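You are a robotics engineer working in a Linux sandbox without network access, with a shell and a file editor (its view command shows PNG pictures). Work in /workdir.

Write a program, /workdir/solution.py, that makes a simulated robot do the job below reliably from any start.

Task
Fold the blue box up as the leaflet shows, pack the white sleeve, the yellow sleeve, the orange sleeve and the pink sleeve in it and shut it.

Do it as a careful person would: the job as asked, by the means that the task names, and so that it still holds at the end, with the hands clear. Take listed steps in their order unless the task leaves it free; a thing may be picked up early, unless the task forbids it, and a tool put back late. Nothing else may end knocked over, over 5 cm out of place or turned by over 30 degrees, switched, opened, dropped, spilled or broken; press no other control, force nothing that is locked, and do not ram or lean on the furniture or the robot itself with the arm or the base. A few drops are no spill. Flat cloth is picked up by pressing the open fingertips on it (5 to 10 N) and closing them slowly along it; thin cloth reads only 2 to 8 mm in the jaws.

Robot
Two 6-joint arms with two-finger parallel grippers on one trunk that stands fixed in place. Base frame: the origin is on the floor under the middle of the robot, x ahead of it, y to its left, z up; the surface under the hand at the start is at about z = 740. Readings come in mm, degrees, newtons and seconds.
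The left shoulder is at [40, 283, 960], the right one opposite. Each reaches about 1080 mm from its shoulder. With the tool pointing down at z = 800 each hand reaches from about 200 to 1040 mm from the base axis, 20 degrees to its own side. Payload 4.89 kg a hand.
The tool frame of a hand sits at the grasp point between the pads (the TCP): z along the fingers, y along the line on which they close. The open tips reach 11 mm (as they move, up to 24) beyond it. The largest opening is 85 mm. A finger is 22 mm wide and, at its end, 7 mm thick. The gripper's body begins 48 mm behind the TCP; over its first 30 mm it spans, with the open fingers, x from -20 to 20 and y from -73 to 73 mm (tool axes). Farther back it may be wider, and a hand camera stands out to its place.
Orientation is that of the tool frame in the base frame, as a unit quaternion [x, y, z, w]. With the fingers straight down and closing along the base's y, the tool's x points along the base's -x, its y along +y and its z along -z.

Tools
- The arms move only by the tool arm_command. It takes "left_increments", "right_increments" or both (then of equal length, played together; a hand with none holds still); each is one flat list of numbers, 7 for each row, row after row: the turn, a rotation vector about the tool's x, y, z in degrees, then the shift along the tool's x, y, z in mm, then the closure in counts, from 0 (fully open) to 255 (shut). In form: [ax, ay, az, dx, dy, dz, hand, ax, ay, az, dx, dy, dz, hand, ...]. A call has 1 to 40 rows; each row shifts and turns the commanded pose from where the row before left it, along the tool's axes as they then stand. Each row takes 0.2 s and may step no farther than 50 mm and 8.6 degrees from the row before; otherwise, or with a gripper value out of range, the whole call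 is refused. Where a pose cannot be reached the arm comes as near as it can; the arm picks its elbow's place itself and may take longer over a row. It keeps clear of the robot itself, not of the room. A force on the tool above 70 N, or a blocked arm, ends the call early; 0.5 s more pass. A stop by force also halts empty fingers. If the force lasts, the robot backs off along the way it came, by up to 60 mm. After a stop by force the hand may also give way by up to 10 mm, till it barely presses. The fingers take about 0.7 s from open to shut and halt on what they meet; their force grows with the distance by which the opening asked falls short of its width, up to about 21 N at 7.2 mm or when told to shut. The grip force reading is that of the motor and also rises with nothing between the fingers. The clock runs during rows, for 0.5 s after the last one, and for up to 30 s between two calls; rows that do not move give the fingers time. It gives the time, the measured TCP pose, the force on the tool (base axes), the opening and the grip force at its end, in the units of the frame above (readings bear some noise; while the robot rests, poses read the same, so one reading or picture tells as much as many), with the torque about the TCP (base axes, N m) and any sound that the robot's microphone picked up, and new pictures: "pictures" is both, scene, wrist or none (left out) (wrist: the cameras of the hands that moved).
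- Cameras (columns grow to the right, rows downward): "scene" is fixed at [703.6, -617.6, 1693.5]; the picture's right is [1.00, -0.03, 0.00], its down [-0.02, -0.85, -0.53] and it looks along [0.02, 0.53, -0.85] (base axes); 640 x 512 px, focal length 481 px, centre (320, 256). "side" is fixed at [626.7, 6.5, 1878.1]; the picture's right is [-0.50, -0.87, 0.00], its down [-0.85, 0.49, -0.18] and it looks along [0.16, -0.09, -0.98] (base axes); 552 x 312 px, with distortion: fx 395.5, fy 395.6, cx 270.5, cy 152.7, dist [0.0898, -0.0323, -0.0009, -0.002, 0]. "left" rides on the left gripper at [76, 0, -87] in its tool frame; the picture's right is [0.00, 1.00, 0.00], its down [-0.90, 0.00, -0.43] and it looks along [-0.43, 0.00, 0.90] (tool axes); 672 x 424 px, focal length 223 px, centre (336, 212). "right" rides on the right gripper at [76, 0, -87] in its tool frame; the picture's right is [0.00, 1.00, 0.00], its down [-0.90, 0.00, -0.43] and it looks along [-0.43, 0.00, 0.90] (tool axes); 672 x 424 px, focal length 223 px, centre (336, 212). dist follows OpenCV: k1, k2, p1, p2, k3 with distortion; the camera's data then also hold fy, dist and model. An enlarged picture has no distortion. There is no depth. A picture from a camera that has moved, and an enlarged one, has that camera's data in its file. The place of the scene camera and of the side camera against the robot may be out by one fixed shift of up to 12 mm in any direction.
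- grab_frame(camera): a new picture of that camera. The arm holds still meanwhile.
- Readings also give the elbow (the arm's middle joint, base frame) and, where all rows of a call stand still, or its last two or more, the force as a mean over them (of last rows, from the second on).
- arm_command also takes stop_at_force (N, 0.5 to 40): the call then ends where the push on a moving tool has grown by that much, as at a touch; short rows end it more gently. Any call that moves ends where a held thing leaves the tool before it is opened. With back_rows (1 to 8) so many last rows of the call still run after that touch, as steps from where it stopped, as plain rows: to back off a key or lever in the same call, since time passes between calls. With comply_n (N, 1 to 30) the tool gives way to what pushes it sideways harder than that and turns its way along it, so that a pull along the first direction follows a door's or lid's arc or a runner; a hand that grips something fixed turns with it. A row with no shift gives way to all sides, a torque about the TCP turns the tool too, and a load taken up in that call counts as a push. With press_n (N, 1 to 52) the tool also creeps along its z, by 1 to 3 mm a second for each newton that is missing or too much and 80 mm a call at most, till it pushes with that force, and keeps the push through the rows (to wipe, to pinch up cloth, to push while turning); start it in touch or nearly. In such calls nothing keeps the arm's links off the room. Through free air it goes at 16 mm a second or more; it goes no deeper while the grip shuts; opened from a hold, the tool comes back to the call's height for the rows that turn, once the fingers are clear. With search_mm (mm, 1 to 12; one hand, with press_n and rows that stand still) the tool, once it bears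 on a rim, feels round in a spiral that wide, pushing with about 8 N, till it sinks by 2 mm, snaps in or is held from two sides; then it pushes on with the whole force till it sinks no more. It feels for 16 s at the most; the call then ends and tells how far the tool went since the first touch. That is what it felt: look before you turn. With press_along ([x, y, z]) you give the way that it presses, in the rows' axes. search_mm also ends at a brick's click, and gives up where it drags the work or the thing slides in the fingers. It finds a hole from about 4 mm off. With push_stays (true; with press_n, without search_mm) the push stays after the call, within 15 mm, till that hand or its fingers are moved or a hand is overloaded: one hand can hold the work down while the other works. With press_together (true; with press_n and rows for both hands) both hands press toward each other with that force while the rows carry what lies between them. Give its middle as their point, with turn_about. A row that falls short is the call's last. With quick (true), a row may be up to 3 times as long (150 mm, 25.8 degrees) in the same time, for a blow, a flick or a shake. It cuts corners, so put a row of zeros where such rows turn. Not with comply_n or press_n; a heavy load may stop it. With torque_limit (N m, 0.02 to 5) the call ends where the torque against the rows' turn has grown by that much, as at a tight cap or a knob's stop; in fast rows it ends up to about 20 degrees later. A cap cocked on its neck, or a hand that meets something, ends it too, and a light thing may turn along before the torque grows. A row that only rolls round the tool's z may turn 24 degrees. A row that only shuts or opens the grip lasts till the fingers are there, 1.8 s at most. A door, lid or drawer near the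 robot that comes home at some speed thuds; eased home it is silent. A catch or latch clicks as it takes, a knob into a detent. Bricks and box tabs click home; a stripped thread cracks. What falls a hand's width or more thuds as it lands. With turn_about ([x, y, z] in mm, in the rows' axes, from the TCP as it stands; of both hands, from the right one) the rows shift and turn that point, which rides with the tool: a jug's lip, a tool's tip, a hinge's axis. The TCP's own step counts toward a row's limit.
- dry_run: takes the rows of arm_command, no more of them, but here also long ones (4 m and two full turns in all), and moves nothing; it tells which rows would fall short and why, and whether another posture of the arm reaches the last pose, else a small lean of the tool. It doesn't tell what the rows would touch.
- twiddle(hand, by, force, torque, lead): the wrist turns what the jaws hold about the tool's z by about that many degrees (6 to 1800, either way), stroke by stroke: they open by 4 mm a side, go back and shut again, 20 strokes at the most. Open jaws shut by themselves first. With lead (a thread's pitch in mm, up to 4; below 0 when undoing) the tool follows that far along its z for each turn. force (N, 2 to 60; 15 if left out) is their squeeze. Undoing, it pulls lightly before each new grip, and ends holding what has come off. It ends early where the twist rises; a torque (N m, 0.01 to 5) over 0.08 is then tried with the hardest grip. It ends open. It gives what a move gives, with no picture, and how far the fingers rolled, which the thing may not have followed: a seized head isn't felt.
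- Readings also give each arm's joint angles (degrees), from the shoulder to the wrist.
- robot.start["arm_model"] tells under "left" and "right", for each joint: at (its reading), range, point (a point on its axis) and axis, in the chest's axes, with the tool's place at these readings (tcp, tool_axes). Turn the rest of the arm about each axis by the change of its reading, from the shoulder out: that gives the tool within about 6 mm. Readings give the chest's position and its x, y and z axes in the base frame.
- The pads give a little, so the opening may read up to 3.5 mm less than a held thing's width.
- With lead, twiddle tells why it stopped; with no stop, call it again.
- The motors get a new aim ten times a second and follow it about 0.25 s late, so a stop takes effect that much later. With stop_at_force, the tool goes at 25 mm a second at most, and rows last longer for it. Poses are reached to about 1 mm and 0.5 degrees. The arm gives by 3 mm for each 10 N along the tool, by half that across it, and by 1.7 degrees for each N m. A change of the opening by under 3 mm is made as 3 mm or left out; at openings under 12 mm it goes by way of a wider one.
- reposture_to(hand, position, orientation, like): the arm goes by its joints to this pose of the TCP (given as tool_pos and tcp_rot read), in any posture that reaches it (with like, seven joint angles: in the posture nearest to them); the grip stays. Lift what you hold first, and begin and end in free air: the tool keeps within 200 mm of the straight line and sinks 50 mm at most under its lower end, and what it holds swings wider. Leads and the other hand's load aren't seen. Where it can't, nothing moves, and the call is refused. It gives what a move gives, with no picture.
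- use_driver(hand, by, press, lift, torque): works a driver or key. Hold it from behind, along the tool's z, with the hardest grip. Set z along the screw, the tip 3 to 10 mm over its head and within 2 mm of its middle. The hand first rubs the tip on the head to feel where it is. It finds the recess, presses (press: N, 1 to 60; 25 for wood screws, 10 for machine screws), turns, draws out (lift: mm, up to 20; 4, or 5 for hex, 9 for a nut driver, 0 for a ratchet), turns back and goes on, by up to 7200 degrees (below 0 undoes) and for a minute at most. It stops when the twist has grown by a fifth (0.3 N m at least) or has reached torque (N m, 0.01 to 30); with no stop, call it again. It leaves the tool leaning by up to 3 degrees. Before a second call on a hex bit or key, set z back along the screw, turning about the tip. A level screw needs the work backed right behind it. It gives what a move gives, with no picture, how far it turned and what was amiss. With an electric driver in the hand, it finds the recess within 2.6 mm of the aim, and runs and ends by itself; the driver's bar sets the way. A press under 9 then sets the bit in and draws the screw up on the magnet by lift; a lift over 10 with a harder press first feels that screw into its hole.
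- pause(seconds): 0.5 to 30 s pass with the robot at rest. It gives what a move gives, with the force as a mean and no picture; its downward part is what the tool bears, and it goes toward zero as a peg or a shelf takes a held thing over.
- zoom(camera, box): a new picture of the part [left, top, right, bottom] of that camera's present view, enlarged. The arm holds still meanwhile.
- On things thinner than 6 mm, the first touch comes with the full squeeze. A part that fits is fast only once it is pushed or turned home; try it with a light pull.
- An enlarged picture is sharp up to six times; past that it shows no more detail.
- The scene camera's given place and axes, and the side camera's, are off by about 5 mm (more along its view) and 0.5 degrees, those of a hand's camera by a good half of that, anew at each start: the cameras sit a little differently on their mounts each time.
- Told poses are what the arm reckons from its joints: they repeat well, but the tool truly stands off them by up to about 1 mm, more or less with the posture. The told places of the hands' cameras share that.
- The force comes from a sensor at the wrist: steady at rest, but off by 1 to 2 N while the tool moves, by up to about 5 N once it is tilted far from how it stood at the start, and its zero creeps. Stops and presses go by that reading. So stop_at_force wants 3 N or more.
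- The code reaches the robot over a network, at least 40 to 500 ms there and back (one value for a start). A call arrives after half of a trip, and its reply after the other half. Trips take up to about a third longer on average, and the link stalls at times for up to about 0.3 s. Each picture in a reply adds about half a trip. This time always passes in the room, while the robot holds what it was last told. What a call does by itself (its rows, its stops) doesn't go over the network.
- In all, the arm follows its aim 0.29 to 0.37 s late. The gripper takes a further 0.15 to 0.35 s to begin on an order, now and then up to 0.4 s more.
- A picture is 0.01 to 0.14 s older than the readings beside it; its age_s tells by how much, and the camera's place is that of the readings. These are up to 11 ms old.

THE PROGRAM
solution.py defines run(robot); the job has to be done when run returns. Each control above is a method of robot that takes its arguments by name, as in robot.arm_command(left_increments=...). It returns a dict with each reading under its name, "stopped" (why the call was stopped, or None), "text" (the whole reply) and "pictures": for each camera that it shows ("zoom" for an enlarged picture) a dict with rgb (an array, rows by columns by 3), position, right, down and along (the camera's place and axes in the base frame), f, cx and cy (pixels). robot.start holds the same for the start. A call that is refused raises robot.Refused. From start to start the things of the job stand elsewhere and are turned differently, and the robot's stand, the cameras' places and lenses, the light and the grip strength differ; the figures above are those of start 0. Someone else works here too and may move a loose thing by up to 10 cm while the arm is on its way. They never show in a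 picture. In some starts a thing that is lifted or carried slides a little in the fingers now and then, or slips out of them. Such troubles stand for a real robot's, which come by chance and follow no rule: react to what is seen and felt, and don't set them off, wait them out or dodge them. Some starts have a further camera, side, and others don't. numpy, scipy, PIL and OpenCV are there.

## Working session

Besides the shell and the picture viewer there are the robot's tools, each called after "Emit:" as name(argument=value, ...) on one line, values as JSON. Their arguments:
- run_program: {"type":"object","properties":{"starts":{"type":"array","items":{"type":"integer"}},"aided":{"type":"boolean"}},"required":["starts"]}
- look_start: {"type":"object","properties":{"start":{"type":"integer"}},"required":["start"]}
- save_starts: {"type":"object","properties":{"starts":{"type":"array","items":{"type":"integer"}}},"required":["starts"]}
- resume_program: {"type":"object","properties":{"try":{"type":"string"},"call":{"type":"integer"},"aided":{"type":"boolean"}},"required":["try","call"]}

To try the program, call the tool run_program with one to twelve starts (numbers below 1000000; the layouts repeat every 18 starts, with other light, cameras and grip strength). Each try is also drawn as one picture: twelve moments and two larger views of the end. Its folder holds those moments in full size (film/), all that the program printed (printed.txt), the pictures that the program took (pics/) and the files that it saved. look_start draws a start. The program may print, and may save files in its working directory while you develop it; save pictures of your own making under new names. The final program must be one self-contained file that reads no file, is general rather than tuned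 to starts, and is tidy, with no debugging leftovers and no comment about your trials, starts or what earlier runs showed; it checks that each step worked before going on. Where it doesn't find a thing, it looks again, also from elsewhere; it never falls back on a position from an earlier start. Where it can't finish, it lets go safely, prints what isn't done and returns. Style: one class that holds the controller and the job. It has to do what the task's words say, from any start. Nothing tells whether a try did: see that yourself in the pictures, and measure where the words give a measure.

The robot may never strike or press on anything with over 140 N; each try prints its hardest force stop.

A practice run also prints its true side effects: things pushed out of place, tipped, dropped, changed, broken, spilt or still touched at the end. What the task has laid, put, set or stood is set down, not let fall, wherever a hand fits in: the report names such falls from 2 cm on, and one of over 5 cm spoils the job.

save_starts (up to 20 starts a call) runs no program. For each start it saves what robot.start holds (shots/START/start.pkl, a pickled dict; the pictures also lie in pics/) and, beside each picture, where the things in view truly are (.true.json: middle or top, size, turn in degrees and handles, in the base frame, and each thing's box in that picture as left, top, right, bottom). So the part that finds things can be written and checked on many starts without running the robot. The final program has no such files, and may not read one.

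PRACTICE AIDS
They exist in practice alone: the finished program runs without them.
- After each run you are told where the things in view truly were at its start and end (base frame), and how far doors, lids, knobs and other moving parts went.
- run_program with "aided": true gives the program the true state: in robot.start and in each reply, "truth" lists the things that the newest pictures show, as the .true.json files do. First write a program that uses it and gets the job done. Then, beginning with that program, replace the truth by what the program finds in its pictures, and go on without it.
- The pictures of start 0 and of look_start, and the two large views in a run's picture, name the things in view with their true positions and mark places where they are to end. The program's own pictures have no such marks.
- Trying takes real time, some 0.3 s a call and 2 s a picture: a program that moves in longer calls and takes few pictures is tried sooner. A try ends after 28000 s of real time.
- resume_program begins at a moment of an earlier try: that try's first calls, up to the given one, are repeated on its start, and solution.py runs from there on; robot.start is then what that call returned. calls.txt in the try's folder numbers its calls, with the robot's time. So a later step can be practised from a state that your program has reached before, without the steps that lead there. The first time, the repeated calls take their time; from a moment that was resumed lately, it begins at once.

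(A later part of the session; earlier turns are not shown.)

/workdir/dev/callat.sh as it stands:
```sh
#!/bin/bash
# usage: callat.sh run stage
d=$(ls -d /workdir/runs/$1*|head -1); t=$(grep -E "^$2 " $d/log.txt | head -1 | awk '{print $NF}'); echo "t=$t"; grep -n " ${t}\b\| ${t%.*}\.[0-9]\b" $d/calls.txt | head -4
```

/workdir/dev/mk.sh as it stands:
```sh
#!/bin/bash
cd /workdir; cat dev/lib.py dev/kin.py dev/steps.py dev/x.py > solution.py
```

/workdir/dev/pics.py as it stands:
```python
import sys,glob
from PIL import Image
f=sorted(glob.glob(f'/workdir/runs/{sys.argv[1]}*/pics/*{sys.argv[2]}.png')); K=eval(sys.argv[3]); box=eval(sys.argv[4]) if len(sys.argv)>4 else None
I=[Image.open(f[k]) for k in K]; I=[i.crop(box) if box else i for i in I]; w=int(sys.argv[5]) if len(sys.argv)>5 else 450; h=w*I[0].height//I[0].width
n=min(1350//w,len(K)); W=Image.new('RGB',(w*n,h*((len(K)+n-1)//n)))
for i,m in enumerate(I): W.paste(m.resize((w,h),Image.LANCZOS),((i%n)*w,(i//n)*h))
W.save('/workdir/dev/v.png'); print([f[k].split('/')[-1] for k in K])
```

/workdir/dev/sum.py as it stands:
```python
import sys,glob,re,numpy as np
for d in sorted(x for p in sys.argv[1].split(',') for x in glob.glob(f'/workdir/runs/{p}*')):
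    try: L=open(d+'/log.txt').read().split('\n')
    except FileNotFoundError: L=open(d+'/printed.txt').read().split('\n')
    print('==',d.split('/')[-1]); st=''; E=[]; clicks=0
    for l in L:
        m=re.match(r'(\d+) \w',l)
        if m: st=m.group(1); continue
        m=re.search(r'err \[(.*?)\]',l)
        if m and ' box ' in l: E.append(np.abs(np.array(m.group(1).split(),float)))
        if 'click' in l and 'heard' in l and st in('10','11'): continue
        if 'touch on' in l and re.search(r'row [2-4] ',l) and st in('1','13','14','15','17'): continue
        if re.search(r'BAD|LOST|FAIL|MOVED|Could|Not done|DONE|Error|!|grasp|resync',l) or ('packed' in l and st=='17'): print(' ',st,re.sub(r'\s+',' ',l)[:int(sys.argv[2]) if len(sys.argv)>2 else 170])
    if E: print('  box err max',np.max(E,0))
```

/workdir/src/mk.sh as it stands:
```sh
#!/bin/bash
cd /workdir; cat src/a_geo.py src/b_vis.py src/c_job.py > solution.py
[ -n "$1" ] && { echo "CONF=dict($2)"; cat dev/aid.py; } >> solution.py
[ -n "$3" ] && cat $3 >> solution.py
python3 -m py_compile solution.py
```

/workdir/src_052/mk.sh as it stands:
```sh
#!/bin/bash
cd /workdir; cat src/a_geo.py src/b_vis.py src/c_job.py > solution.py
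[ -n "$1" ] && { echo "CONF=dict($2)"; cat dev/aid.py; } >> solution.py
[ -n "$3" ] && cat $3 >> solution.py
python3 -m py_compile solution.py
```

Emit:
run_program(starts=[19,20,22,24,25,28], aided=true)

```text
start 19: the program ran to its end; ended at 578 s after 282 calls; force stops 0; side effects: none; picture: runs/053_start19/film.png
truly, at the start (base frame, mm): blue box middle [683.0, -57.0, 741.0], turned -64.0 degrees; white sleeve middle [658.0, 250.0, 762.0], turned -9.0 degrees; blue box inside top [687.0, -55.0, 742.0], turned -64.0 degrees; yellow sleeve middle [753.0, 438.0, 762.0], turned 105.0 degrees; orange sleeve middle [713.0, -406.0, 762.0], turned 3.0 degrees; pink sleeve middle [686.0, -511.0, 762.0], turned 46.0 degrees; blue box left inner wall middle [591.0, 133.0, 741.0], turned to 0.0 degrees (shut 90.0, open 0.0); blue box left wall top middle [606.0, 103.0, 741.0], turned to 0.0 degrees (shut 90.0, open 0.0); blue box right front ear middle [650.0, -236.0, 741.0], turned to -0.0 degrees (shut 90.0, open 0.0); blue box front wall middle [585.0, -104.0, 741.0], turned to 0.0 degrees (shut 90.0, open 0.0); blue box left outer wall middle [620.0, 73.0, 741.0], turned to 0.0 degrees (shut 90.0, open 0.0); blue box left front ear middle [522.0, 28.0, 741.0], turned to -0.0 degrees (shut 90.0, open 0.0); blue box left back ear middle [717.0, 122.0, 741.0], turned to 0.0 degrees (shut 90.0, open 0.0); blue box right outer wall middle [746.0, -187.0, 741.0], turned to 0.0 degrees (shut 90.0, open 0.0); blue box right wall top middle [761.0, -217.0, 741.0], turned to 0.0 degrees (shut 90.0, open 0.0); blue box right inner wall middle [775.0, -246.0, 741.0], turned to 0.0 degrees (shut 90.0, open 0.0)
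truly, at the end (base frame, mm): blue box middle [556.0, -85.0, 843.0], turned -28.0 degrees; white sleeve middle [842.0, 284.0, 762.0], turned 0.0 degrees; blue box inside top [556.0, -86.0, 839.0], turned -28.0 degrees; yellow sleeve middle [753.0, 438.0, 762.0], turned 105.0 degrees; orange sleeve middle [713.0, -406.0, 762.0], turned 3.0 degrees; pink sleeve middle [686.0, -511.0, 762.0], turned 46.0 degrees; blue box front wall middle [582.0, -30.0, 901.0], turned to 91.2 degrees (shut 90.0, open 0.0); blue box left front ear middle [477.0, 6.0, 864.0], turned to 89.7 degrees (shut 90.0, open 0.0); blue box right front ear middle [674.0, -98.0, 874.0], turned to 88.9 degrees (shut 90.0, open 0.0); blue box left inner wall middle [474.0, -10.0, 825.0], turned to 89.6 degrees (shut 90.0, open 0.0); blue box left outer wall middle [469.0, -8.0, 824.0], turned to 89.6 degrees (shut 90.0, open 0.0); blue box right outer wall middle [686.0, -133.0, 841.0], turned to 40.4 degrees (shut 90.0, open 0.0); blue box left wall top middle [485.0, 16.0, 812.0], turned to 89.8 degrees (shut 90.0, open 0.0); blue box left back ear middle [465.0, -26.0, 785.0], turned to 89.6 degrees (shut 90.0, open 0.0); blue box right wall top middle [717.0, -126.0, 833.0], turned to 48.8 degrees (shut 90.0, open 0.0); blue box right back ear middle [664.0, -131.0, 795.0], turned to 84.5 degrees (shut 90.0, open 0.0)
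truly, parts that move: blue box left inner wall turns from 90 (shut) to 0 (open) degrees: 0 at the start, 0 to 99.9 on the way, 89.6 at the end; blue box left wall top turns from 90 (shut) to 0 (open) degrees: 0 at the start, -0.3 to 101.3 on the way, 89.8 at the end; blue box right front ear turns from 90 (shut) to 0 (open) degrees: -0 at the start, -8.4 to 157.5 on the way, 88.9 at the end; blue box front wall turns from 90 (shut) to 0 (open) degrees: 0 at the start, 0 to 142.2 on the way, 91.2 at the end; blue box left outer wall turns from 90 (shut) to 0 (open) degrees: 0 at the start, 0 to 90.2 on the way, 89.6 at the end; blue box left front ear turns from 90 (shut) to 0 (open) degrees: -0 at the start, -8.4 to 160.8 on the way, 89.7 at the end; blue box left back ear turns from 90 (shut) to 0 (open) degrees: 0 at the start, -6.7 to 158.9 on the way, 89.6 at the end; blue box right outer wall turns from 90 (shut) to 0 (open) degrees: 0 at the start, 0 to 90 on the way, 40.4 at the end
Could not roll the right wall in: the box was not found.

start 20: the program ran to its end; ended at 620 s after 259 calls; force stops 0; side effects: none; picture: runs/053_start20/film.png
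truly, at the start (base frame, mm): blue box middle [623.0, 31.0, 741.0], turned -74.0 degrees; white sleeve middle [796.0, 416.0, 762.0], turned -29.0 degrees; blue box inside top [627.0, 32.0, 742.0], turned -74.0 degrees; yellow sleeve middle [652.0, 505.0, 762.0], turned -111.0 degrees; orange sleeve middle [562.0, -362.0, 762.0], turned 134.0 degrees; pink sleeve middle [769.0, -318.0, 762.0], turned 135.0 degrees; blue box right inner wall middle [681.0, -172.0, 741.0], turned to 0.0 degrees (shut 90.0, open 0.0); blue box right wall top middle [672.0, -140.0, 741.0], turned to 0.0 degrees (shut 90.0, open 0.0); blue box right outer wall middle [663.0, -108.0, 741.0], turned to 0.0 degrees (shut 90.0, open 0.0); blue box right front ear middle [559.0, -140.0, 741.0], turned to -0.0 degrees (shut 90.0, open 0.0); blue box left inner wall middle [566.0, 233.0, 741.0], turned to 0.0 degrees (shut 90.0, open 0.0); blue box left wall top middle [575.0, 202.0, 741.0], turned to 0.0 degrees (shut 90.0, open 0.0); blue box left outer wall middle [584.0, 170.0, 741.0], turned to 0.0 degrees (shut 90.0, open 0.0); blue box right back ear middle [767.0, -81.0, 741.0], turned to 0.0 degrees (shut 90.0, open 0.0); blue box left back ear middle [687.0, 201.0, 741.0], turned to 0.0 degrees (shut 90.0, open 0.0); blue box left front ear middle [480.0, 142.0, 741.0], turned to -0.0 degrees (shut 90.0, open 0.0)
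truly, at the end (base frame, mm): blue box middle [569.0, -70.0, 843.0], turned -24.0 degrees; white sleeve middle [796.0, 416.0, 762.0], turned -29.0 degrees; blue box inside top [569.0, -71.0, 839.0], turned -24.0 degrees; yellow sleeve middle [652.0, 505.0, 762.0], turned -111.0 degrees; orange sleeve middle [585.0, -396.0, 762.0], turned -180.0 degrees; pink sleeve middle [769.0, -318.0, 762.0], turned 135.0 degrees; blue box front wall middle [595.0, -11.0, 897.0], turned to 89.7 degrees (shut 90.0, open 0.0); blue box left front ear middle [487.0, 18.0, 865.0], turned to 89.7 degrees (shut 90.0, open 0.0); blue box left outer wall middle [477.0, 1.0, 827.0], turned to 89.6 degrees (shut 90.0, open 0.0); blue box left inner wall middle [482.0, -1.0, 826.0], turned to 90.1 degrees (shut 90.0, open 0.0); blue box left wall top middle [490.0, 25.0, 812.0], turned to 89.2 degrees (shut 90.0, open 0.0); blue box left back ear middle [471.0, -20.0, 788.0], turned to 89.6 degrees (shut 90.0, open 0.0); blue box right front ear middle [692.0, -74.0, 867.0], turned to 85.5 degrees (shut 90.0, open 0.0); blue box right outer wall middle [703.0, -119.0, 838.0], turned to 22.3 degrees (shut 90.0, open 0.0); blue box back wall middle [566.0, -81.0, 758.0], turned to 87.8 degrees (shut 90.0, open 0.0); blue box right back ear middle [677.0, -112.0, 790.0], turned to 84.6 degrees (shut 90.0, open 0.0)
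truly, parts that move: blue box right inner wall turns from 90 (shut) to 0 (open) degrees: 0 at the start, -5.1 to 7.4 on the way, -0.5 at the end; blue box right wall top turns from 90 (shut) to 0 (open) degrees: 0 at the start, -0.4 to 96.6 on the way, 44.1 at the end; blue box right outer wall turns from 90 (shut) to 0 (open) degrees: 0 at the start, 0 to 90.4 on the way, 22.3 at the end; blue box right front ear turns from 90 (shut) to 0 (open) degrees: -0 at the start, -11.5 to 157.5 on the way, 85.5 at the end; blue box left inner wall turns from 90 (shut) to 0 (open) degrees: 0 at the start, -1.2 to 107.6 on the way, 90.1 at the end; blue box left wall top turns from 90 (shut) to 0 (open) degrees: 0 at the start, -0.3 to 99.7 on the way, 89.2 at the end; blue box left outer wall turns from 90 (shut) to 0 (open) degrees: 0 at the start, -0.1 to 91.1 on the way, 89.6 at the end; blue box right back ear turns from 90 (shut) to 0 (open) degrees: 0 at the start, -6.9 to 157.4 on the way, 84.6 at the end
Could not roll the right wall in: the box was not found.

start 22: the program ran to its end; ended at 640 s after 313 calls; force stops 1, the hardest at 70 N; side effects: none; picture: runs/053_start22/film.png
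truly, at the start (base frame, mm): blue box middle [666.0, -45.0, 741.0], turned -60.0 degrees; white sleeve middle [790.0, 300.0, 762.0], turned -41.0 degrees; blue box inside top [670.0, -43.0, 742.0], turned -60.0 degrees; yellow sleeve middle [686.0, 461.0, 762.0], turned -94.0 degrees; orange sleeve middle [564.0, -333.0, 762.0], turned -139.0 degrees; pink sleeve middle [725.0, -434.0, 762.0], turned -94.0 degrees; blue box left back ear middle [686.0, 136.0, 741.0], turned to 0.0 degrees (shut 90.0, open 0.0); blue box right front ear middle [647.0, -226.0, 741.0], turned to -0.0 degrees (shut 90.0, open 0.0); blue box left inner wall middle [560.0, 137.0, 741.0], turned to 0.0 degrees (shut 90.0, open 0.0); blue box left wall top middle [577.0, 108.0, 741.0], turned to 0.0 degrees (shut 90.0, open 0.0); blue box right inner wall middle [772.0, -227.0, 741.0], turned to 0.0 degrees (shut 90.0, open 0.0); blue box left outer wall middle [594.0, 80.0, 741.0], turned to 0.0 degrees (shut 90.0, open 0.0); blue box right wall top middle [756.0, -199.0, 741.0], turned to 0.0 degrees (shut 90.0, open 0.0); blue box right outer wall middle [739.0, -170.0, 741.0], turned to 0.0 degrees (shut 90.0, open 0.0); blue box left lid wing middle [793.0, 178.0, 741.0], turned to 0.0 degrees (shut 90.0, open 0.0); blue box front wall middle [572.0, -100.0, 741.0], turned to 0.0 degrees (shut 90.0, open 0.0)
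truly, at the end (base frame, mm): blue box middle [524.0, 152.0, 741.0], turned -88.0 degrees; white sleeve middle [792.0, 299.0, 762.0], turned 0.0 degrees; blue box inside top [528.0, 152.0, 742.0], turned -88.0 degrees; yellow sleeve middle [686.0, 461.0, 762.0], turned -94.0 degrees; orange sleeve middle [583.0, -396.0, 762.0], turned 180.0 degrees; pink sleeve middle [725.0, -434.0, 762.0], turned -94.0 degrees; blue box tuck flap middle [594.0, 154.0, 985.0], turned to -0.0 degrees (shut 90.0, open 0.0); blue box left lid wing middle [596.0, 283.0, 884.0], turned to 0.1 degrees (shut 90.0, open 0.0); blue box right lid wing middle [605.0, 25.0, 884.0], turned to -1.3 degrees (shut 90.0, open 0.0); blue box lid middle [601.0, 154.0, 880.0], turned to 5.7 degrees (shut 90.0, open 0.0); blue box left wall top middle [521.0, 263.0, 803.0], turned to 89.7 degrees (shut 90.0, open 0.0); blue box right inner wall middle [529.0, 6.0, 810.0], turned to 32.0 degrees (shut 90.0, open 0.0); blue box left front ear middle [478.0, 261.0, 770.0], turned to 89.7 degrees (shut 90.0, open 0.0); blue box left outer wall middle [520.0, 265.0, 772.0], turned to 89.6 degrees (shut 90.0, open 0.0); blue box left inner wall middle [521.0, 260.0, 772.0], turned to 89.6 degrees (shut 90.0, open 0.0); blue box right wall top middle [530.0, -10.0, 782.0], turned to 52.9 degrees (shut 90.0, open 0.0)
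truly, parts that move: blue box left back ear turns from 90 (shut) to 0 (open) degrees: 0 at the start, -6.5 to 158.5 on the way, 89.6 at the end; blue box right front ear turns from 90 (shut) to 0 (open) degrees: -0 at the start, -8.2 to 158.3 on the way, 88.8 at the end; blue box left inner wall turns from 90 (shut) to 0 (open) degrees: 0 at the start, 0 to 107.4 on the way, 89.6 at the end; blue box left wall top turns from 90 (shut) to 0 (open) degrees: 0 at the start, -0.3 to 101.1 on the way, 89.7 at the end; blue box right inner wall turns from 90 (shut) to 0 (open) degrees: 0 at the start, -0.7 to 60.4 on the way, 32 at the end; blue box left outer wall turns from 90 (shut) to 0 (open) degrees: 0 at the start, -0.1 to 90.4 on the way, 89.6 at the end; blue box right wall top turns from 90 (shut) to 0 (open) degrees: 0 at the start, -0.4 to 91.6 on the way, 52.9 at the end; blue box right outer wall turns from 90 (shut) to 0 (open) degrees: 0 at the start, 0 to 90.5 on the way, 38 at the end
Could not roll the right wall in: the inner wall is stuck.

start 24: the program ran to its end; ended at 878 s after 455 calls; force stops 0; side effects: none; picture: runs/053_start24/film.png
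truly, at the start (base frame, mm): blue box middle [715.0, 67.0, 741.0], turned -126.0 degrees; white sleeve middle [620.0, 363.0, 762.0], turned -121.0 degrees; blue box inside top [718.0, 64.0, 742.0], turned -126.0 degrees; yellow sleeve middle [776.0, 430.0, 762.0], turned 32.0 degrees; orange sleeve middle [783.0, -313.0, 762.0], turned 108.0 degrees; pink sleeve middle [647.0, -430.0, 762.0], turned -101.0 degrees; blue box left front ear middle [714.0, 249.0, 741.0], turned to -0.0 degrees (shut 90.0, open 0.0); blue box front wall middle [627.0, 131.0, 741.0], turned to 0.0 degrees (shut 90.0, open 0.0); blue box right inner wall middle [591.0, -103.0, 741.0], turned to 0.0 degrees (shut 90.0, open 0.0); blue box left wall top middle [820.0, 210.0, 741.0], turned to 0.0 degrees (shut 90.0, open 0.0); blue box left outer wall middle [800.0, 184.0, 741.0], turned to 0.0 degrees (shut 90.0, open 0.0); blue box left inner wall middle [839.0, 237.0, 741.0], turned to 0.0 degrees (shut 90.0, open 0.0); blue box right wall top middle [610.0, -77.0, 741.0], turned to 0.0 degrees (shut 90.0, open 0.0); blue box right back ear middle [716.0, -115.0, 741.0], turned to 0.0 degrees (shut 90.0, open 0.0); blue box right outer wall middle [630.0, -50.0, 741.0], turned to 0.0 degrees (shut 90.0, open 0.0); blue box right lid wing middle [818.0, -168.0, 741.0], turned to 0.0 degrees (shut 90.0, open 0.0)
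truly, at the end (base frame, mm): blue box middle [626.0, -6.0, 741.0], turned -89.0 degrees; white sleeve middle [635.0, 72.0, 764.0], turned -180.0 degrees; blue box inside top [630.0, -6.0, 742.0], turned -89.0 degrees; yellow sleeve middle [633.0, 28.0, 764.0], turned 0.0 degrees; orange sleeve middle [634.0, -16.0, 764.0], turned -180.0 degrees; pink sleeve middle [633.0, -76.0, 764.0], turned -179.0 degrees; blue box left wall top middle [624.0, 106.0, 803.0], turned to 89.5 degrees (shut 90.0, open 0.0); blue box right wall top middle [627.0, -117.0, 803.0], turned to 91.0 degrees (shut 90.0, open 0.0); blue box left lid wing middle [621.0, 100.0, 778.0], turned to 89.0 degrees (shut 90.0, open 0.0); blue box left front ear middle [581.0, 105.0, 771.0], turned to 89.7 degrees (shut 90.0, open 0.0); blue box right lid wing middle [623.0, -111.0, 778.0], turned to 89.0 degrees (shut 90.0, open 0.0); blue box right front ear middle [583.0, -117.0, 771.0], turned to 89.7 degrees (shut 90.0, open 0.0); blue box left outer wall middle [624.0, 108.0, 772.0], turned to 89.6 degrees (shut 90.0, open 0.0); blue box left inner wall middle [624.0, 103.0, 772.0], turned to 89.8 degrees (shut 90.0, open 0.0); blue box right outer wall middle [627.0, -119.0, 772.0], turned to 89.6 degrees (shut 90.0, open 0.0); blue box right inner wall middle [627.0, -114.0, 772.0], turned to 88.4 degrees (shut 90.0, open 0.0)
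truly, parts that move: blue box left front ear turns from 90 (shut) to 0 (open) degrees: -0 at the start, -10.6 to 159.2 on the way, 89.7 at the end; blue box front wall turns from 90 (shut) to 0 (open) degrees: 0 at the start, 0 to 143.2 on the way, 89.1 at the end; blue box right inner wall turns from 90 (shut) to 0 (open) degrees: 0 at the start, -0.5 to 105.8 on the way, 88.4 at the end; blue box left wall top turns from 90 (shut) to 0 (open) degrees: 0 at the start, -0.3 to 102.7 on the way, 89.5 at the end; blue box left outer wall turns from 90 (shut) to 0 (open) degrees: 0 at the start, 0 to 90.4 on the way, 89.6 at the end; blue box left inner wall turns from 90 (shut) to 0 (open) degrees: 0 at the start, -1 to 106.2 on the way, 89.8 at the end; blue box right wall top turns from 90 (shut) to 0 (open) degrees: 0 at the start, -0.5 to 102.9 on the way, 91 at the end; blue box right back ear turns from 90 (shut) to 0 (open) degrees: 0 at the start, -7 to 156.9 on the way, 89.7 at the end
DONE 878.1

start 25: the program ran to its end; ended at 1018 s after 445 calls; force stops 0; side effects: none; picture: runs/053_start25/film.png
truly, at the start (base frame, mm): blue box middle [707.0, 81.0, 741.0], turned -103.0 degrees; white sleeve middle [626.0, 460.0, 762.0], turned 96.0 degrees; blue box inside top [711.0, 80.0, 742.0], turned -103.0 degrees; yellow sleeve middle [771.0, 541.0, 762.0], turned -110.0 degrees; orange sleeve middle [690.0, -264.0, 762.0], turned 149.0 degrees; pink sleeve middle [633.0, -399.0, 762.0], turned -166.0 degrees; blue box left front ear middle [635.0, 248.0, 741.0], turned to -0.0 degrees (shut 90.0, open 0.0); blue box left wall top middle [747.0, 254.0, 741.0], turned to 0.0 degrees (shut 90.0, open 0.0); blue box left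 inner wall middle [755.0, 286.0, 741.0], turned to 0.0 degrees (shut 90.0, open 0.0); blue box right inner wall middle [659.0, -124.0, 741.0], turned to 0.0 degrees (shut 90.0, open 0.0); blue box left outer wall middle [740.0, 222.0, 741.0], turned to 0.0 degrees (shut 90.0, open 0.0); blue box right wall top middle [666.0, -92.0, 741.0], turned to 0.0 degrees (shut 90.0, open 0.0); blue box front wall middle [600.0, 106.0, 741.0], turned to 0.0 degrees (shut 90.0, open 0.0); blue box right outer wall middle [674.0, -60.0, 741.0], turned to 0.0 degrees (shut 90.0, open 0.0); blue box right back ear middle [779.0, -86.0, 741.0], turned to 0.0 degrees (shut 90.0, open 0.0); blue box right front ear middle [568.0, -37.0, 741.0], turned to -0.0 degrees (shut 90.0, open 0.0)
truly, at the end (base frame, mm): blue box middle [624.0, -2.0, 741.0], turned -90.0 degrees; white sleeve middle [630.0, 80.0, 764.0], turned 180.0 degrees; blue box inside top [628.0, -2.0, 742.0], turned -90.0 degrees; yellow sleeve middle [632.0, 36.0, 764.0], turned 180.0 degrees; orange sleeve middle [631.0, -8.0, 764.0], turned 180.0 degrees; pink sleeve middle [631.0, -71.0, 764.0], turned -180.0 degrees; blue box left wall top middle [624.0, 110.0, 803.0], turned to 87.6 degrees (shut 90.0, open 0.0); blue box right wall top middle [624.0, -113.0, 803.0], turned to 86.4 degrees (shut 90.0, open 0.0); blue box left lid wing middle [619.0, 104.0, 779.0], turned to 88.7 degrees (shut 90.0, open 0.0); blue box right lid wing middle [619.0, -107.0, 779.0], turned to 89.0 degrees (shut 90.0, open 0.0); blue box left front ear middle [580.0, 109.0, 771.0], turned to 89.7 degrees (shut 90.0, open 0.0); blue box right front ear middle [580.0, -113.0, 771.0], turned to 89.7 degrees (shut 90.0, open 0.0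); blue box left outer wall middle [624.0, 112.0, 772.0], turned to 89.6 degrees (shut 90.0, open 0.0); blue box right outer wall middle [624.0, -115.0, 772.0], turned to 89.6 degrees (shut 90.0, open 0.0); blue box left inner wall middle [624.0, 107.0, 773.0], turned to 92.0 degrees (shut 90.0, open 0.0); blue box right inner wall middle [624.0, -110.0, 773.0], turned to 92.9 degrees (shut 90.0, open 0.0)
truly, parts that move: blue box left front ear turns from 90 (shut) to 0 (open) degrees: -0 at the start, -10.8 to 159.8 on the way, 89.7 at the end; blue box left wall top turns from 90 (shut) to 0 (open) degrees: 0 at the start, -0.2 to 100.1 on the way, 87.6 at the end; blue box left inner wall turns from 90 (shut) to 0 (open) degrees: 0 at the start, -0.8 to 107.8 on the way, 92 at the end; blue box right inner wall turns from 90 (shut) to 0 (open) degrees: 0 at the start, -0.7 to 108.2 on the way, 92.9 at the end; blue box left outer wall turns from 90 (shut) to 0 (open) degrees: 0 at the start, 0 to 90.1 on the way, 89.6 at the end; blue box right wall top turns from 90 (shut) to 0 (open) degrees: 0 at the start, -0.5 to 103 on the way, 86.4 at the end; blue box front wall turns from 90 (shut) to 0 (open) degrees: 0 at the start, 0 to 143.3 on the way, 89.1 at the end; blue box right outer wall turns from 90 (shut) to 0 (open) degrees: 0 at the start, -0.1 to 90.4 on the way, 89.6 at the end
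DONE 1017.3

start 28: the program ran to its end; ended at 1024 s after 487 calls; force stops 0; side effects: none; picture: runs/053_start28/film.png
truly, at the start (base frame, mm): blue box middle [656.0, -57.0, 741.0], turned -142.0 degrees; white sleeve middle [620.0, 231.0, 762.0], turned 56.0 degrees; blue box inside top [659.0, -60.0, 742.0], turned -142.0 degrees; yellow sleeve middle [562.0, 367.0, 762.0], turned 153.0 degrees; orange sleeve middle [526.0, -336.0, 762.0], turned -60.0 degrees; pink sleeve middle [640.0, -444.0, 762.0], turned 178.0 degrees; blue box left front ear middle [707.0, 118.0, 741.0], turned to -0.0 degrees (shut 90.0, open 0.0); blue box front wall middle [590.0, 30.0, 741.0], turned to 0.0 degrees (shut 90.0, open 0.0); blue box left outer wall middle [771.0, 31.0, 741.0], turned to 0.0 degrees (shut 90.0, open 0.0); blue box left wall top middle [797.0, 52.0, 741.0], turned to 0.0 degrees (shut 90.0, open 0.0); blue box right back ear middle [606.0, -232.0, 741.0], turned to 0.0 degrees (shut 90.0, open 0.0); blue box right inner wall middle [490.0, -185.0, 741.0], turned to 0.0 degrees (shut 90.0, open 0.0); blue box left inner wall middle [823.0, 72.0, 741.0], turned to 0.0 degrees (shut 90.0, open 0.0); blue box right wall top middle [516.0, -165.0, 741.0], turned to 0.0 degrees (shut 90.0, open 0.0); blue box right lid wing middle [690.0, -311.0, 741.0], turned to 0.0 degrees (shut 90.0, open 0.0); blue box right outer wall middle [542.0, -145.0, 741.0], turned to 0.0 degrees (shut 90.0, open 0.0)
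truly, at the end (base frame, mm): blue box middle [631.0, -4.0, 741.0], turned -91.0 degrees; white sleeve middle [642.0, 78.0, 764.0], turned -1.0 degrees; blue box inside top [635.0, -4.0, 742.0], turned -91.0 degrees; yellow sleeve middle [641.0, 34.0, 764.0], turned 179.0 degrees; orange sleeve middle [638.0, -10.0, 764.0], turned -1.0 degrees; pink sleeve middle [636.0, -73.0, 764.0], turned 179.0 degrees; blue box left wall top middle [633.0, 107.0, 803.0], turned to 88.5 degrees (shut 90.0, open 0.0); blue box right wall top middle [628.0, -115.0, 803.0], turned to 87.9 degrees (shut 90.0, open 0.0); blue box left lid wing middle [629.0, 102.0, 779.0], turned to 88.5 degrees (shut 90.0, open 0.0); blue box right lid wing middle [624.0, -109.0, 779.0], turned to 89.0 degrees (shut 90.0, open 0.0); blue box left front ear middle [590.0, 108.0, 771.0], turned to 89.7 degrees (shut 90.0, open 0.0); blue box right front ear middle [585.0, -114.0, 771.0], turned to 89.7 degrees (shut 90.0, open 0.0); blue box left outer wall middle [633.0, 110.0, 772.0], turned to 89.6 degrees (shut 90.0, open 0.0); blue box left inner wall middle [633.0, 105.0, 773.0], turned to 91.4 degrees (shut 90.0, open 0.0); blue box right outer wall middle [628.0, -117.0, 772.0], turned to 89.6 degrees (shut 90.0, open 0.0); blue box right inner wall middle [628.0, -112.0, 773.0], turned to 91.4 degrees (shut 90.0, open 0.0)
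truly, parts that move: blue box left front ear turns from 90 (shut) to 0 (open) degrees: -0 at the start, -10.3 to 160.5 on the way, 89.7 at the end; blue box front wall turns from 90 (shut) to 0 (open) degrees: 0 at the start, 0 to 143.1 on the way, 89.1 at the end; blue box left outer wall turns from 90 (shut) to 0 (open) degrees: 0 at the start, 0 to 90.2 on the way, 89.6 at the end; blue box left wall top turns from 90 (shut) to 0 (open) degrees: 0 at the start, -0.3 to 102 on the way, 88.5 at the end; blue box right back ear turns from 90 (shut) to 0 (open) degrees: 0 at the start, -6.8 to 156.1 on the way, 89.7 at the end; blue box right inner wall turns from 90 (shut) to 0 (open) degrees: 0 at the start, -0.4 to 109.3 on the way, 91.4 at the end; blue box left inner wall turns from 90 (shut) to 0 (open) degrees: 0 at the start, -0.8 to 107.5 on the way, 91.4 at the end; blue box right wall top turns from 90 (shut) to 0 (open) degrees: 0 at the start, -0.5 to 102.7 on the way, 87.9 at the end
DONE 1023.1
```

```bash
cd /workdir; python3 dev/sum.py 053
```

```text
== 053_start19
  1  [27] grasp none 36.0
  1  [34] MOVED white [658. 250. 762.] [739. 251. 762.]
  1  [55] ! stopped in row 5 (left hand): touch on the row's line, as far along as the tool got
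  10 Could not roll the left wall in: the fingers do not feel the card.
  11  [491] ! stopped in row 8 (right hand): touch on the row's line, as far along as the tool got
  11 Could not roll the right wall in: the inner wall is stuck.
  11  [521] box [-72. 579. 3.] err [ 22.4 42.3 -22.3] lid 5+8 outR 43-7 topR 55+40 BAD
  11  [535] ! stopped in row 9 (right hand): touch on the row's line, as far along as the tool got
  11 Could not roll the right wall in: the inner wall is stuck.
  11  [562] LOST [ 77. 564. 61.] err [-10. 140.9 -81.3] flap 43-43 outR ?51 BAD
  11  [570] LOST [ 60. 568. 62.] err [ -5.7 124.4 -81.4] outR 40+11 topR 49+46 BAD
  11 Could not roll the right wall in: the box was not found.
  box err max [22.4 42.3 22.3]
== 053_start20
  1  [39] grasp True [ 4. 0. 11.1] -2 true [-2.7 0.4 14. ] 0 BAD
  1  [47] grasp True [ 4. 0. 11.1] -2 true [-2.6 -0.1 13.4] 2 BAD
  1  [54] grasp True [-0.9 0. 14.3] 0 true [-2.5 -0.1 13.9] 2 
  11  [527] ! stopped in row 8 (right hand): touch on the row's line, as far along as the tool got
  11 Could not roll the right wall in: the inner wall is stuck.
  11  [557] box [-86. 532. 2.] err [ 11.1 48.7 -23.5] lid 1+14 outR 37-2 topR 55+40 BAD
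  11  [572] ! stopped in row 8 (right hand): the force on the tool changed by as much as was asked (hand on the other arm); the commanded pose now lies on the row's line, as f
  11 Could not roll the right wall in: the inner wall is stuck.
  11  [600] LOST [ 59. 576. 65.] err [-51.6 125.4 -87. ] lid 23-9 flap 43-43 outR ?51 winR 7-7 BAD
  11  [611] LOST [ 70. 569. 66.] err [-50.1 138.3 -87.1] outR 22+29 BAD
  11 Could not roll the right wall in: the box was not found.
  box err max [11.1 48.7 23.5]
== 053_start22
  1  [28] grasp True [ 4. 0. 11.1] -2 true [ 0.6 -0.5 13.9] 0 
  1  [30] grasp True [ 1.1 0. 13.2] 0 true [ 0.4 -0.4 13.7] 0 
  1  [42] ! stopped in row 5 (right hand): touch on the row's line, as far along as the tool got
  10 Could not roll the left wall in: the inner wall does not close on the outer one.
  10  [468] box [ -0. 520. 1.] err [ 1.5 -12.5 0.6] front 91+13 back 91-14 lid -0+14 outL ?47 feR 122-35 beR 122-35 BAD
  11  [517] box [ 3. 527. 4.] err [-3.3 -2.2 -0.1] lid 4+9 outR ?34 BAD
  11 Could not roll the right wall in: the inner wall does not close on the outer one.
  11  [571] resync [4.6 0.7] [-0. 1.2 -0.2]
  11  [571] LOST [-99. 525. 3.] err [98.7 -5.4 1.1] lid 6+8 outR 27+63 topR 53+37 innR 32+58 BAD
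  11  [586] ! stopped in row 14 (right hand): the force on the tool passed its limit at 70 N (the readings are from after the stop)
  11 Could not roll the right wall in: a move was stopped: stopped in row 14 (right hand): the force on the tool passed its limit at 70 N (the readings are from after the stop
  11  [609] LOST [-99. 525. 3.] err [-2.1 3.4 -0.2] outR ?23 BAD
  11  [632] ! stopped in row 15 (right hand): touch on the row's line, as far along as the tool got
  11 Could not roll the right wall in: the inner wall is stuck.
  box err max [ 3.3 12.5  0.6]
== 053_start24
  1  [32] grasp True [ 4. 0. 11.1] -2 true [-0.3 -0.4 13.8] 0 BAD
  1  [36] grasp True [6.9 0. 9. ] -2 true [-0.5 -0.6 14.5] 2 BAD
  1  [41] grasp True [ 2.1 0. 13.2] 0 true [-0.3 0. 13.9] 2 
  1  [86] ! stopped in row 5 (right hand): touch on the row's line, as far along as the tool got
  13  [558] grasp True [ 4. 0. 17.1] -2 true [-1.4 -0.3 19.9] 0 BAD
  13  [564] grasp True [-0.9 0. 20.3] 0 true [-1.4 0.6 20. ] 2 
  13  [573] grasp True [ 3.1 0. 17.3] -2 true [-1.2 -0.1 20.5] 0 BAD
  13  [578] grasp True [ 3.1 0. 17.3] -2 true [-1.2 -0.4 20.7] 2 BAD
  17  [717] grasp True [ 4. 0. 22.1] -2 true [-0.8 -0.6 26.4] 0 BAD
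  17  [724] grasp True [ 4. 0. 22.1] -2 true [-1.3 0.2 25.8] 0 BAD
  17  [735] grasp True [ 4. 0. 22.1] -2 true [-2. 0. 25.9] 2 BAD
  17  [743] grasp True [-0.9 0. 25.3] 0 true [-1.4 -0.1 26. ] 2 
  17  [764] packed w [-79. 11. -0.] [-77. 11. -0.] y [-34. 8. -1.] [-33. 9. -0.] o [ 9. 7. -1.] [11. 9. -0.] p [69. 7. -0.] [71. 7. -0.]
  21 DONE 878.1
  box err max [2.9 2.2 0.5]
== 053_start25
  1  [45] grasp True [-1. 0. 17.1] 0 true [-0.9 -0.2 17.5] 0 
  11  [517] ! stopped in row 20 (right hand): touch on the row's line, as far along as the tool got
  11 Could not roll the right wall in: the inner wall is stuck.
  11  [546] LOST [-27. 576. 2.] err [20.7 -2.9 -0.7] outR ?51 BAD
  11  [556] box [-27. 576. 2.] err [ 2.6 5.2 -0.6] outR ?54 topR 60+35 innR 21-21 BAD
  14  [698] grasp True [ 3. 0. 19.1] -2 true [-1.2 0.1 21.3] 0 BAD
  14  [709] grasp True [ 3. 0. 19.1] -2 true [-1.7 -0. 21.3] 1 BAD
  14  [719] grasp True [ 0.1 0. 22.2] 0 true [-0.9 0.4 20.7] 2 
  17  [847] grasp True [ 4. 0. 22.1] -2 true [ 0.2 -0.1 25.6] 0 BAD
  17  [851] grasp True [ 0.1 0. 25.3] 0 true [ 0. -0.3 25.8] 0 
  17  [882] packed w [-83. 6. -1.] [-82. 7. -0.] y [-37. 7. -1.] [-38. 8. -0.] o [ 7. 6. -1.] [ 6. 7. -0.] p [69. 6. -1.] [69. 8. -0.]
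  21 DONE 1017.3
  box err max [2.6 5.2 0.6]
== 053_start28
  1  [33] grasp True [ 4. 0. 10.1] -2 true [-2.1 0.7 13.7] 0 BAD
  1  [37] grasp True [ 4. 0. 10.1] -2 true [-1.4 0.2 13.7] 0 BAD
  1  [44] grasp True [ 4. 0. 10.1] -2 true [-1.8 0.1 13.8] 2 BAD
  1  [51] grasp True [ 4. 0. 10.1] -2 true [-1.7 0. 13.4] 2 BAD
  1  [57] ! stopped in row 5 (left hand): touch on the row's line, as far along as the tool got
  1  [94] ! stopped in row 5 (right hand): touch on the row's line, as far along as the tool got
  1  [128] ! stopped in row 5 (left hand): touch on the row's line, as far along as the tool got
  17  [857] grasp True [ 3. 0. 24.1] -2 true [-1. 0.2 26.4] 0 BAD
  17  [861] grasp True [ 0.1 0. 26.2] 0 true [-0.8 -0. 26.8] 0 
  17  [868] grasp True [ 4.1 0. 23.2] -2 true [-0.5 0.6 26. ] 0 BAD
  17  [874] grasp True [ 0.2 0. 26.4] 0 true [-0.8 0. 26.5] 2 
  17  [892] packed w [-82. 9. -0.] [-82. 10. 0.] y [-36. 8. -1.] [-38. 9. 0.] o [5. 5. 1.] [6. 8. 0.] p [69. 6. -0.] [69. 8. 0.]
  21 DONE 1023.1
  box err max [2.5 2.9 0.7]
```

```bash
cd /workdir && for s in 19 20 22 25 28; do echo == $s; sed -n '/^10 /,/^12 /p' runs/053_start$s/log.txt | head -9 | cut -c1-130; done; dev/callat.sh 053_start19 11; grep -n " 4[89][0-9]\.[0-9] s" runs/053_start19/calls.txt | tr '\n' ';' | cut -c1-700
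```

```text
== 19
10 roll the left wall in 393.2
Could not roll the left wall in: the fingers do not feel the card.
  [424] box [  1. 571.   0.] err [-0.3 -1.6  0.2] outL ?35 feR 119-32 beR 120-33 
  [458] ! heard: click, click
11 roll the right wall in 459.7
  [476] box [  4. 580.   5.] err [-0.1 -1.9 -0.1] outR ?36 
  [491] ! stopped in row 8 (right hand): touch on the row's line, as far along as the tool got
Could not roll the right wall in: the inner wall is stuck.
  [521] box [-72. 579.   3.] err [ 22.4  42.3 -22.3] lid 5+8 outR 43-7 topR 55+40 BAD
== 20
10 roll the left wall in 435.9
  [453] box [  2. 522.   0.] err [-1.3 -0.1  0.4] outL ?36 feR 118-32 beR 117-30 
  [490] ! heard: click, click
11 roll the right wall in 492.5
  [510] box [  3. 533.   4.] err [-0.4 -1.  -0.2] outR ?33 
  [527] ! stopped in row 8 (right hand): touch on the row's line, as far along as the tool got
Could not roll the right wall in: the inner wall is stuck.
  [557] box [-86. 532.   2.] err [ 11.1  48.7 -23.5] lid 1+14 outR 37-2 topR 55+40 BAD
  [572] ! stopped in row 8 (right hand): the force on the tool changed by as much as was asked (hand on the other arm); the comman
== 22
10 roll the left wall in 409.6
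  [425] box [  2. 520.   1.] err [-0.6 -0.9  0.1] outL ?33 feR 117-31 beR 115-28 
Could not roll the left wall in: the inner wall does not close on the outer one.
  [468] box [ -0. 520.   1.] err [  1.5 -12.5   0.6] front 91+13 back 91-14 lid -0+14 outL ?47 feR 122-35 beR 122-35 BAD
  [500] ! heard: click, click
11 roll the right wall in 501.8
  [517] box [  3. 527.   4.] err [-3.3 -2.2 -0.1] lid 4+9 outR ?34 BAD
Could not roll the right wall in: the inner wall does not close on the outer one.
  [571] resync [4.6 0.7] [-0.   1.2 -0.2]
== 25
10 roll the left wall in 421.2
  [440] box [ -5. 572.   0.] err [-0.2 -1.5  0.1] outL ?36 feR 117-30 beR 116-30 
  [478] ! heard: click, click
11 roll the right wall in 480.7
  [500] box [ -5. 576.   1.] err [-1.1 -1.6 -0.3] outR ?35 
  [517] ! stopped in row 20 (right hand): touch on the row's line, as far along as the tool got
Could not roll the right wall in: the inner wall is stuck.
  [546] LOST [-27. 576.   2.] err [20.7 -2.9 -0.7] outR ?51 BAD
  [556] box [-27. 576.   2.] err [ 2.6  5.2 -0.6] outR ?54 topR 60+35 innR 21-21 BAD
== 28
10 roll the left wall in 525.3
  [543] box [ -1. 470.   0.] err [ 0.7 -1.3  0.2] outL ?34 feR 116-30 beR 116-30 
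  [580] ! heard: click, click
11 roll the right wall in 582.6
  [600] box [  2. 475.   3.] err [ 0.3 -0.1 -0.1] outR ?33 
  [626] ! heard: click, click
12 move the tray back from the edge 629.4
t=459.7
225:225 459.7 s pause
237:237 480.0 s arm_command;238:238 484.4 s arm_command;239:239 486.5 s arm_command;240:240 488.6 s arm_command;241:241 490.7 s arm_command;242:242 497.0 s arm_command;243:243 498.6 s arm_command;244:244 499.4 s arm_command;
```

```bash
cd /workdir && src/mk.sh aid "once=1,last=11,trace=1,pics='left'"
```

```text
(no output)
```

Emit:
resume_program(try="053_start19", call=225, aided=true)

```text
start 19: the program ran to its end; ended at 495 s after 42 calls; force stops 0; side effects: dozen box is still touched; dozen box right inner is still touched; picture: runs/054_start19/film.png
truly, at the start (base frame, mm): blue box middle [683.0, -57.0, 741.0], turned -64.0 degrees; white sleeve middle [658.0, 250.0, 762.0], turned -9.0 degrees; blue box inside top [687.0, -55.0, 742.0], turned -64.0 degrees; yellow sleeve middle [753.0, 438.0, 762.0], turned 105.0 degrees; orange sleeve middle [713.0, -406.0, 762.0], turned 3.0 degrees; pink sleeve middle [686.0, -511.0, 762.0], turned 46.0 degrees; blue box left inner wall middle [591.0, 133.0, 741.0], turned to 0.0 degrees (shut 90.0, open 0.0); blue box left wall top middle [606.0, 103.0, 741.0], turned to 0.0 degrees (shut 90.0, open 0.0); blue box right front ear middle [650.0, -236.0, 741.0], turned to -0.0 degrees (shut 90.0, open 0.0); blue box front wall middle [585.0, -104.0, 741.0], turned to 0.0 degrees (shut 90.0, open 0.0); blue box left outer wall middle [620.0, 73.0, 741.0], turned to 0.0 degrees (shut 90.0, open 0.0); blue box left front ear middle [522.0, 28.0, 741.0],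 turned to -0.0 degrees (shut 90.0, open 0.0); blue box left back ear middle [717.0, 122.0, 741.0], turned to 0.0 degrees (shut 90.0, open 0.0); blue box right outer wall middle [746.0, -187.0, 741.0], turned to 0.0 degrees (shut 90.0, open 0.0); blue box right wall top middle [761.0, -217.0, 741.0], turned to 0.0 degrees (shut 90.0, open 0.0); blue box right inner wall middle [775.0, -246.0, 741.0], turned to 0.0 degrees (shut 90.0, open 0.0)
truly, at the end (base frame, mm): blue box middle [580.0, 44.0, 741.0], turned -86.0 degrees; white sleeve middle [842.0, 284.0, 762.0], turned 0.0 degrees; blue box inside top [584.0, 44.0, 742.0], turned -86.0 degrees; yellow sleeve middle [753.0, 438.0, 762.0], turned 105.0 degrees; orange sleeve middle [713.0, -406.0, 762.0], turned 3.0 degrees; pink sleeve middle [686.0, -511.0, 762.0], turned 46.0 degrees; blue box right inner wall middle [591.0, -95.0, 780.0], turned to 6.3 degrees (shut 90.0, open 0.0); blue box right wall top middle [593.0, -124.0, 766.0], turned to 126.0 degrees (shut 90.0, open 0.0); blue box right outer wall middle [591.0, -98.0, 753.0], turned to 22.4 degrees (shut 90.0, open 0.0); blue box right front ear middle [546.0, -66.0, 770.0], turned to 96.5 degrees (shut 90.0, open 0.0); blue box right back ear middle [631.0, -60.0, 770.0], turned to 95.8 degrees (shut 90.0, open 0.0); blue box front wall middle [503.0, 38.0, 772.0], turned to 91.1 degrees (shut 90.0, open 0.0); blue box back wall middle [658.0, 50.0, 772.0], turned to 90.5 degrees (shut 90.0, open 0.0); blue box left inner wall middle [572.0, 152.0, 772.0], turned to 89.7 degrees (shut 90.0, open 0.0); blue box left outer wall middle [572.0, 157.0, 772.0], turned to 89.6 degrees (shut 90.0, open 0.0); blue box right lid wing middle [658.0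, -79.0, 884.0], turned to 1.1 degrees (shut 90.0, open 0.0)
truly, parts that move: blue box left inner wall turns from 90 (shut) to 0 (open) degrees: 0 at the start, 0 to 99.9 on the way, 89.7 at the end; blue box left wall top turns from 90 (shut) to 0 (open) degrees: 0 at the start, -0.3 to 101.3 on the way, 89.7 at the end; blue box right front ear turns from 90 (shut) to 0 (open) degrees: -0 at the start, -8.4 to 157.5 on the way, 96.5 at the end; blue box front wall turns from 90 (shut) to 0 (open) degrees: 0 at the start, 0 to 142.2 on the way, 91.1 at the end; blue box left outer wall turns from 90 (shut) to 0 (open) degrees: 0 at the start, 0 to 90.2 on the way, 89.6 at the end; blue box left front ear turns from 90 (shut) to 0 (open) degrees: -0 at the start, -8.4 to 160.8 on the way, 89.7 at the end; blue box left back ear turns from 90 (shut) to 0 (open) degrees: 0 at the start, -6.7 to 158.9 on the way, 89.7 at the end; blue box right outer wall turns from 90 (shut) to 0 (open) degrees: 0 at the start, 0 to 89.2 on the way, 22.4 at the end
            ~~~~~~~~~^^^^^^^^^^^^^  File "solution.py", line 1549, in attempt    if CONF.get('once'): a[0](*a[1:]); return True                         ~~~~^^^^^^^^  File "solution.py", line 1155, in roll_side_wall    raise RuntimeError("the inner wall is stuck")RuntimeError: the inner wall is stuck
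```

```bash
cd /workdir && cut -c1-200 runs/054_start19/log.txt | uniq | sed -n 8,20p; ls runs/054_start19/pics/*left.png | wc -l
```

```text
  [474] bear_down:701 l feL 90 beL 90 fro 91 bac 91 | d [ 2.4 10.9  4.4] tip [-47.5  -1.6   1.2] w 50.8 F [ 0. -2. 14.] H [-2.  0.  0.]
  [476] look:820 r feL 90 beL 90 fro 91 bac 91 | d [ 2.4 11.2  4.4] tip [158.2 -33.8 218.5] w 0.0 F [-2.  0.  0.] H [ 0. -2. 14.]
  [477] box [  3. 580.   5.] err [ 0.2 -2.1 -0. ] outR ?36 
  [481] roll_side:1148 r top 47 inn 1 feL 90 beL 90 fro 91 out 38 bac 91 | d [-0.2  2.3 -0.1] tip [212.8  -2.1  35.3] w 68.8 F [-2.  1.  3.] H [-1. -1. 15.]
  [486] roll_side:1149 r inn 2 top 56 out 42 feR 89 beR 89 fro 91 bac 91 feL 90 | d [-29.3   4.6  -0.3] tip [138.4  -3.3  60. ] w 71.2 F [6. 2. 2.] H [-5. -2. 15.]
  [489] roll_side:1151 r inn -1 top 48 out 46 feR 89 beR 89 fro 91 bac 91 feL 90 | d [-32.5   5.1  -0.6] tip [138.1  -3.3  65.3] w 60.8 F [9. 3. 0.] H [-7. -2. 16.]
  [494] ! stopped in row 16 (right hand): touch on the row's line, as far along as the tool got
  [494] roll_side:1154 r inn 6 top 126 out 22 feR 96 beR 96 fro 91 bac 90 | d [-47.5   6.2  -0.6] tip [146.5  -4.6  31.7] w 34.0 F [ 2. -1.  1.] H [-6. -0. 15.]
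    try: Aided(robot).run()         ~~~~~~~~~~~~~~~~^^  File "solution.py", line 1554, in run    if s.stage>CONF.get('last',99) or not s.attempt(*S[s.stage]): break                                    
13
```

```bash
cd /workdir && python3 dev/pics.py 054 scene "[-4,-3,-2]" "(200,150,520,420)"; cp dev/v.png dev/v1.png; python3 dev/pics.py 054 left "[-4,-3,-2]" "(336,0,672,330)"; python3 -c "
from PIL import Image
a,b=Image.open('dev/v1.png'),Image.open('dev/v.png'); W=Image.new('RGB',(a.width,a.height+b.height)); W.paste(a); W.paste(b,(0,a.height)); W.save('dev/v.png')"
```

```text
['299_scene.png', '302_scene.png', '306_scene.png']
['300_left.png', '303_left.png', '307_left.png']
```

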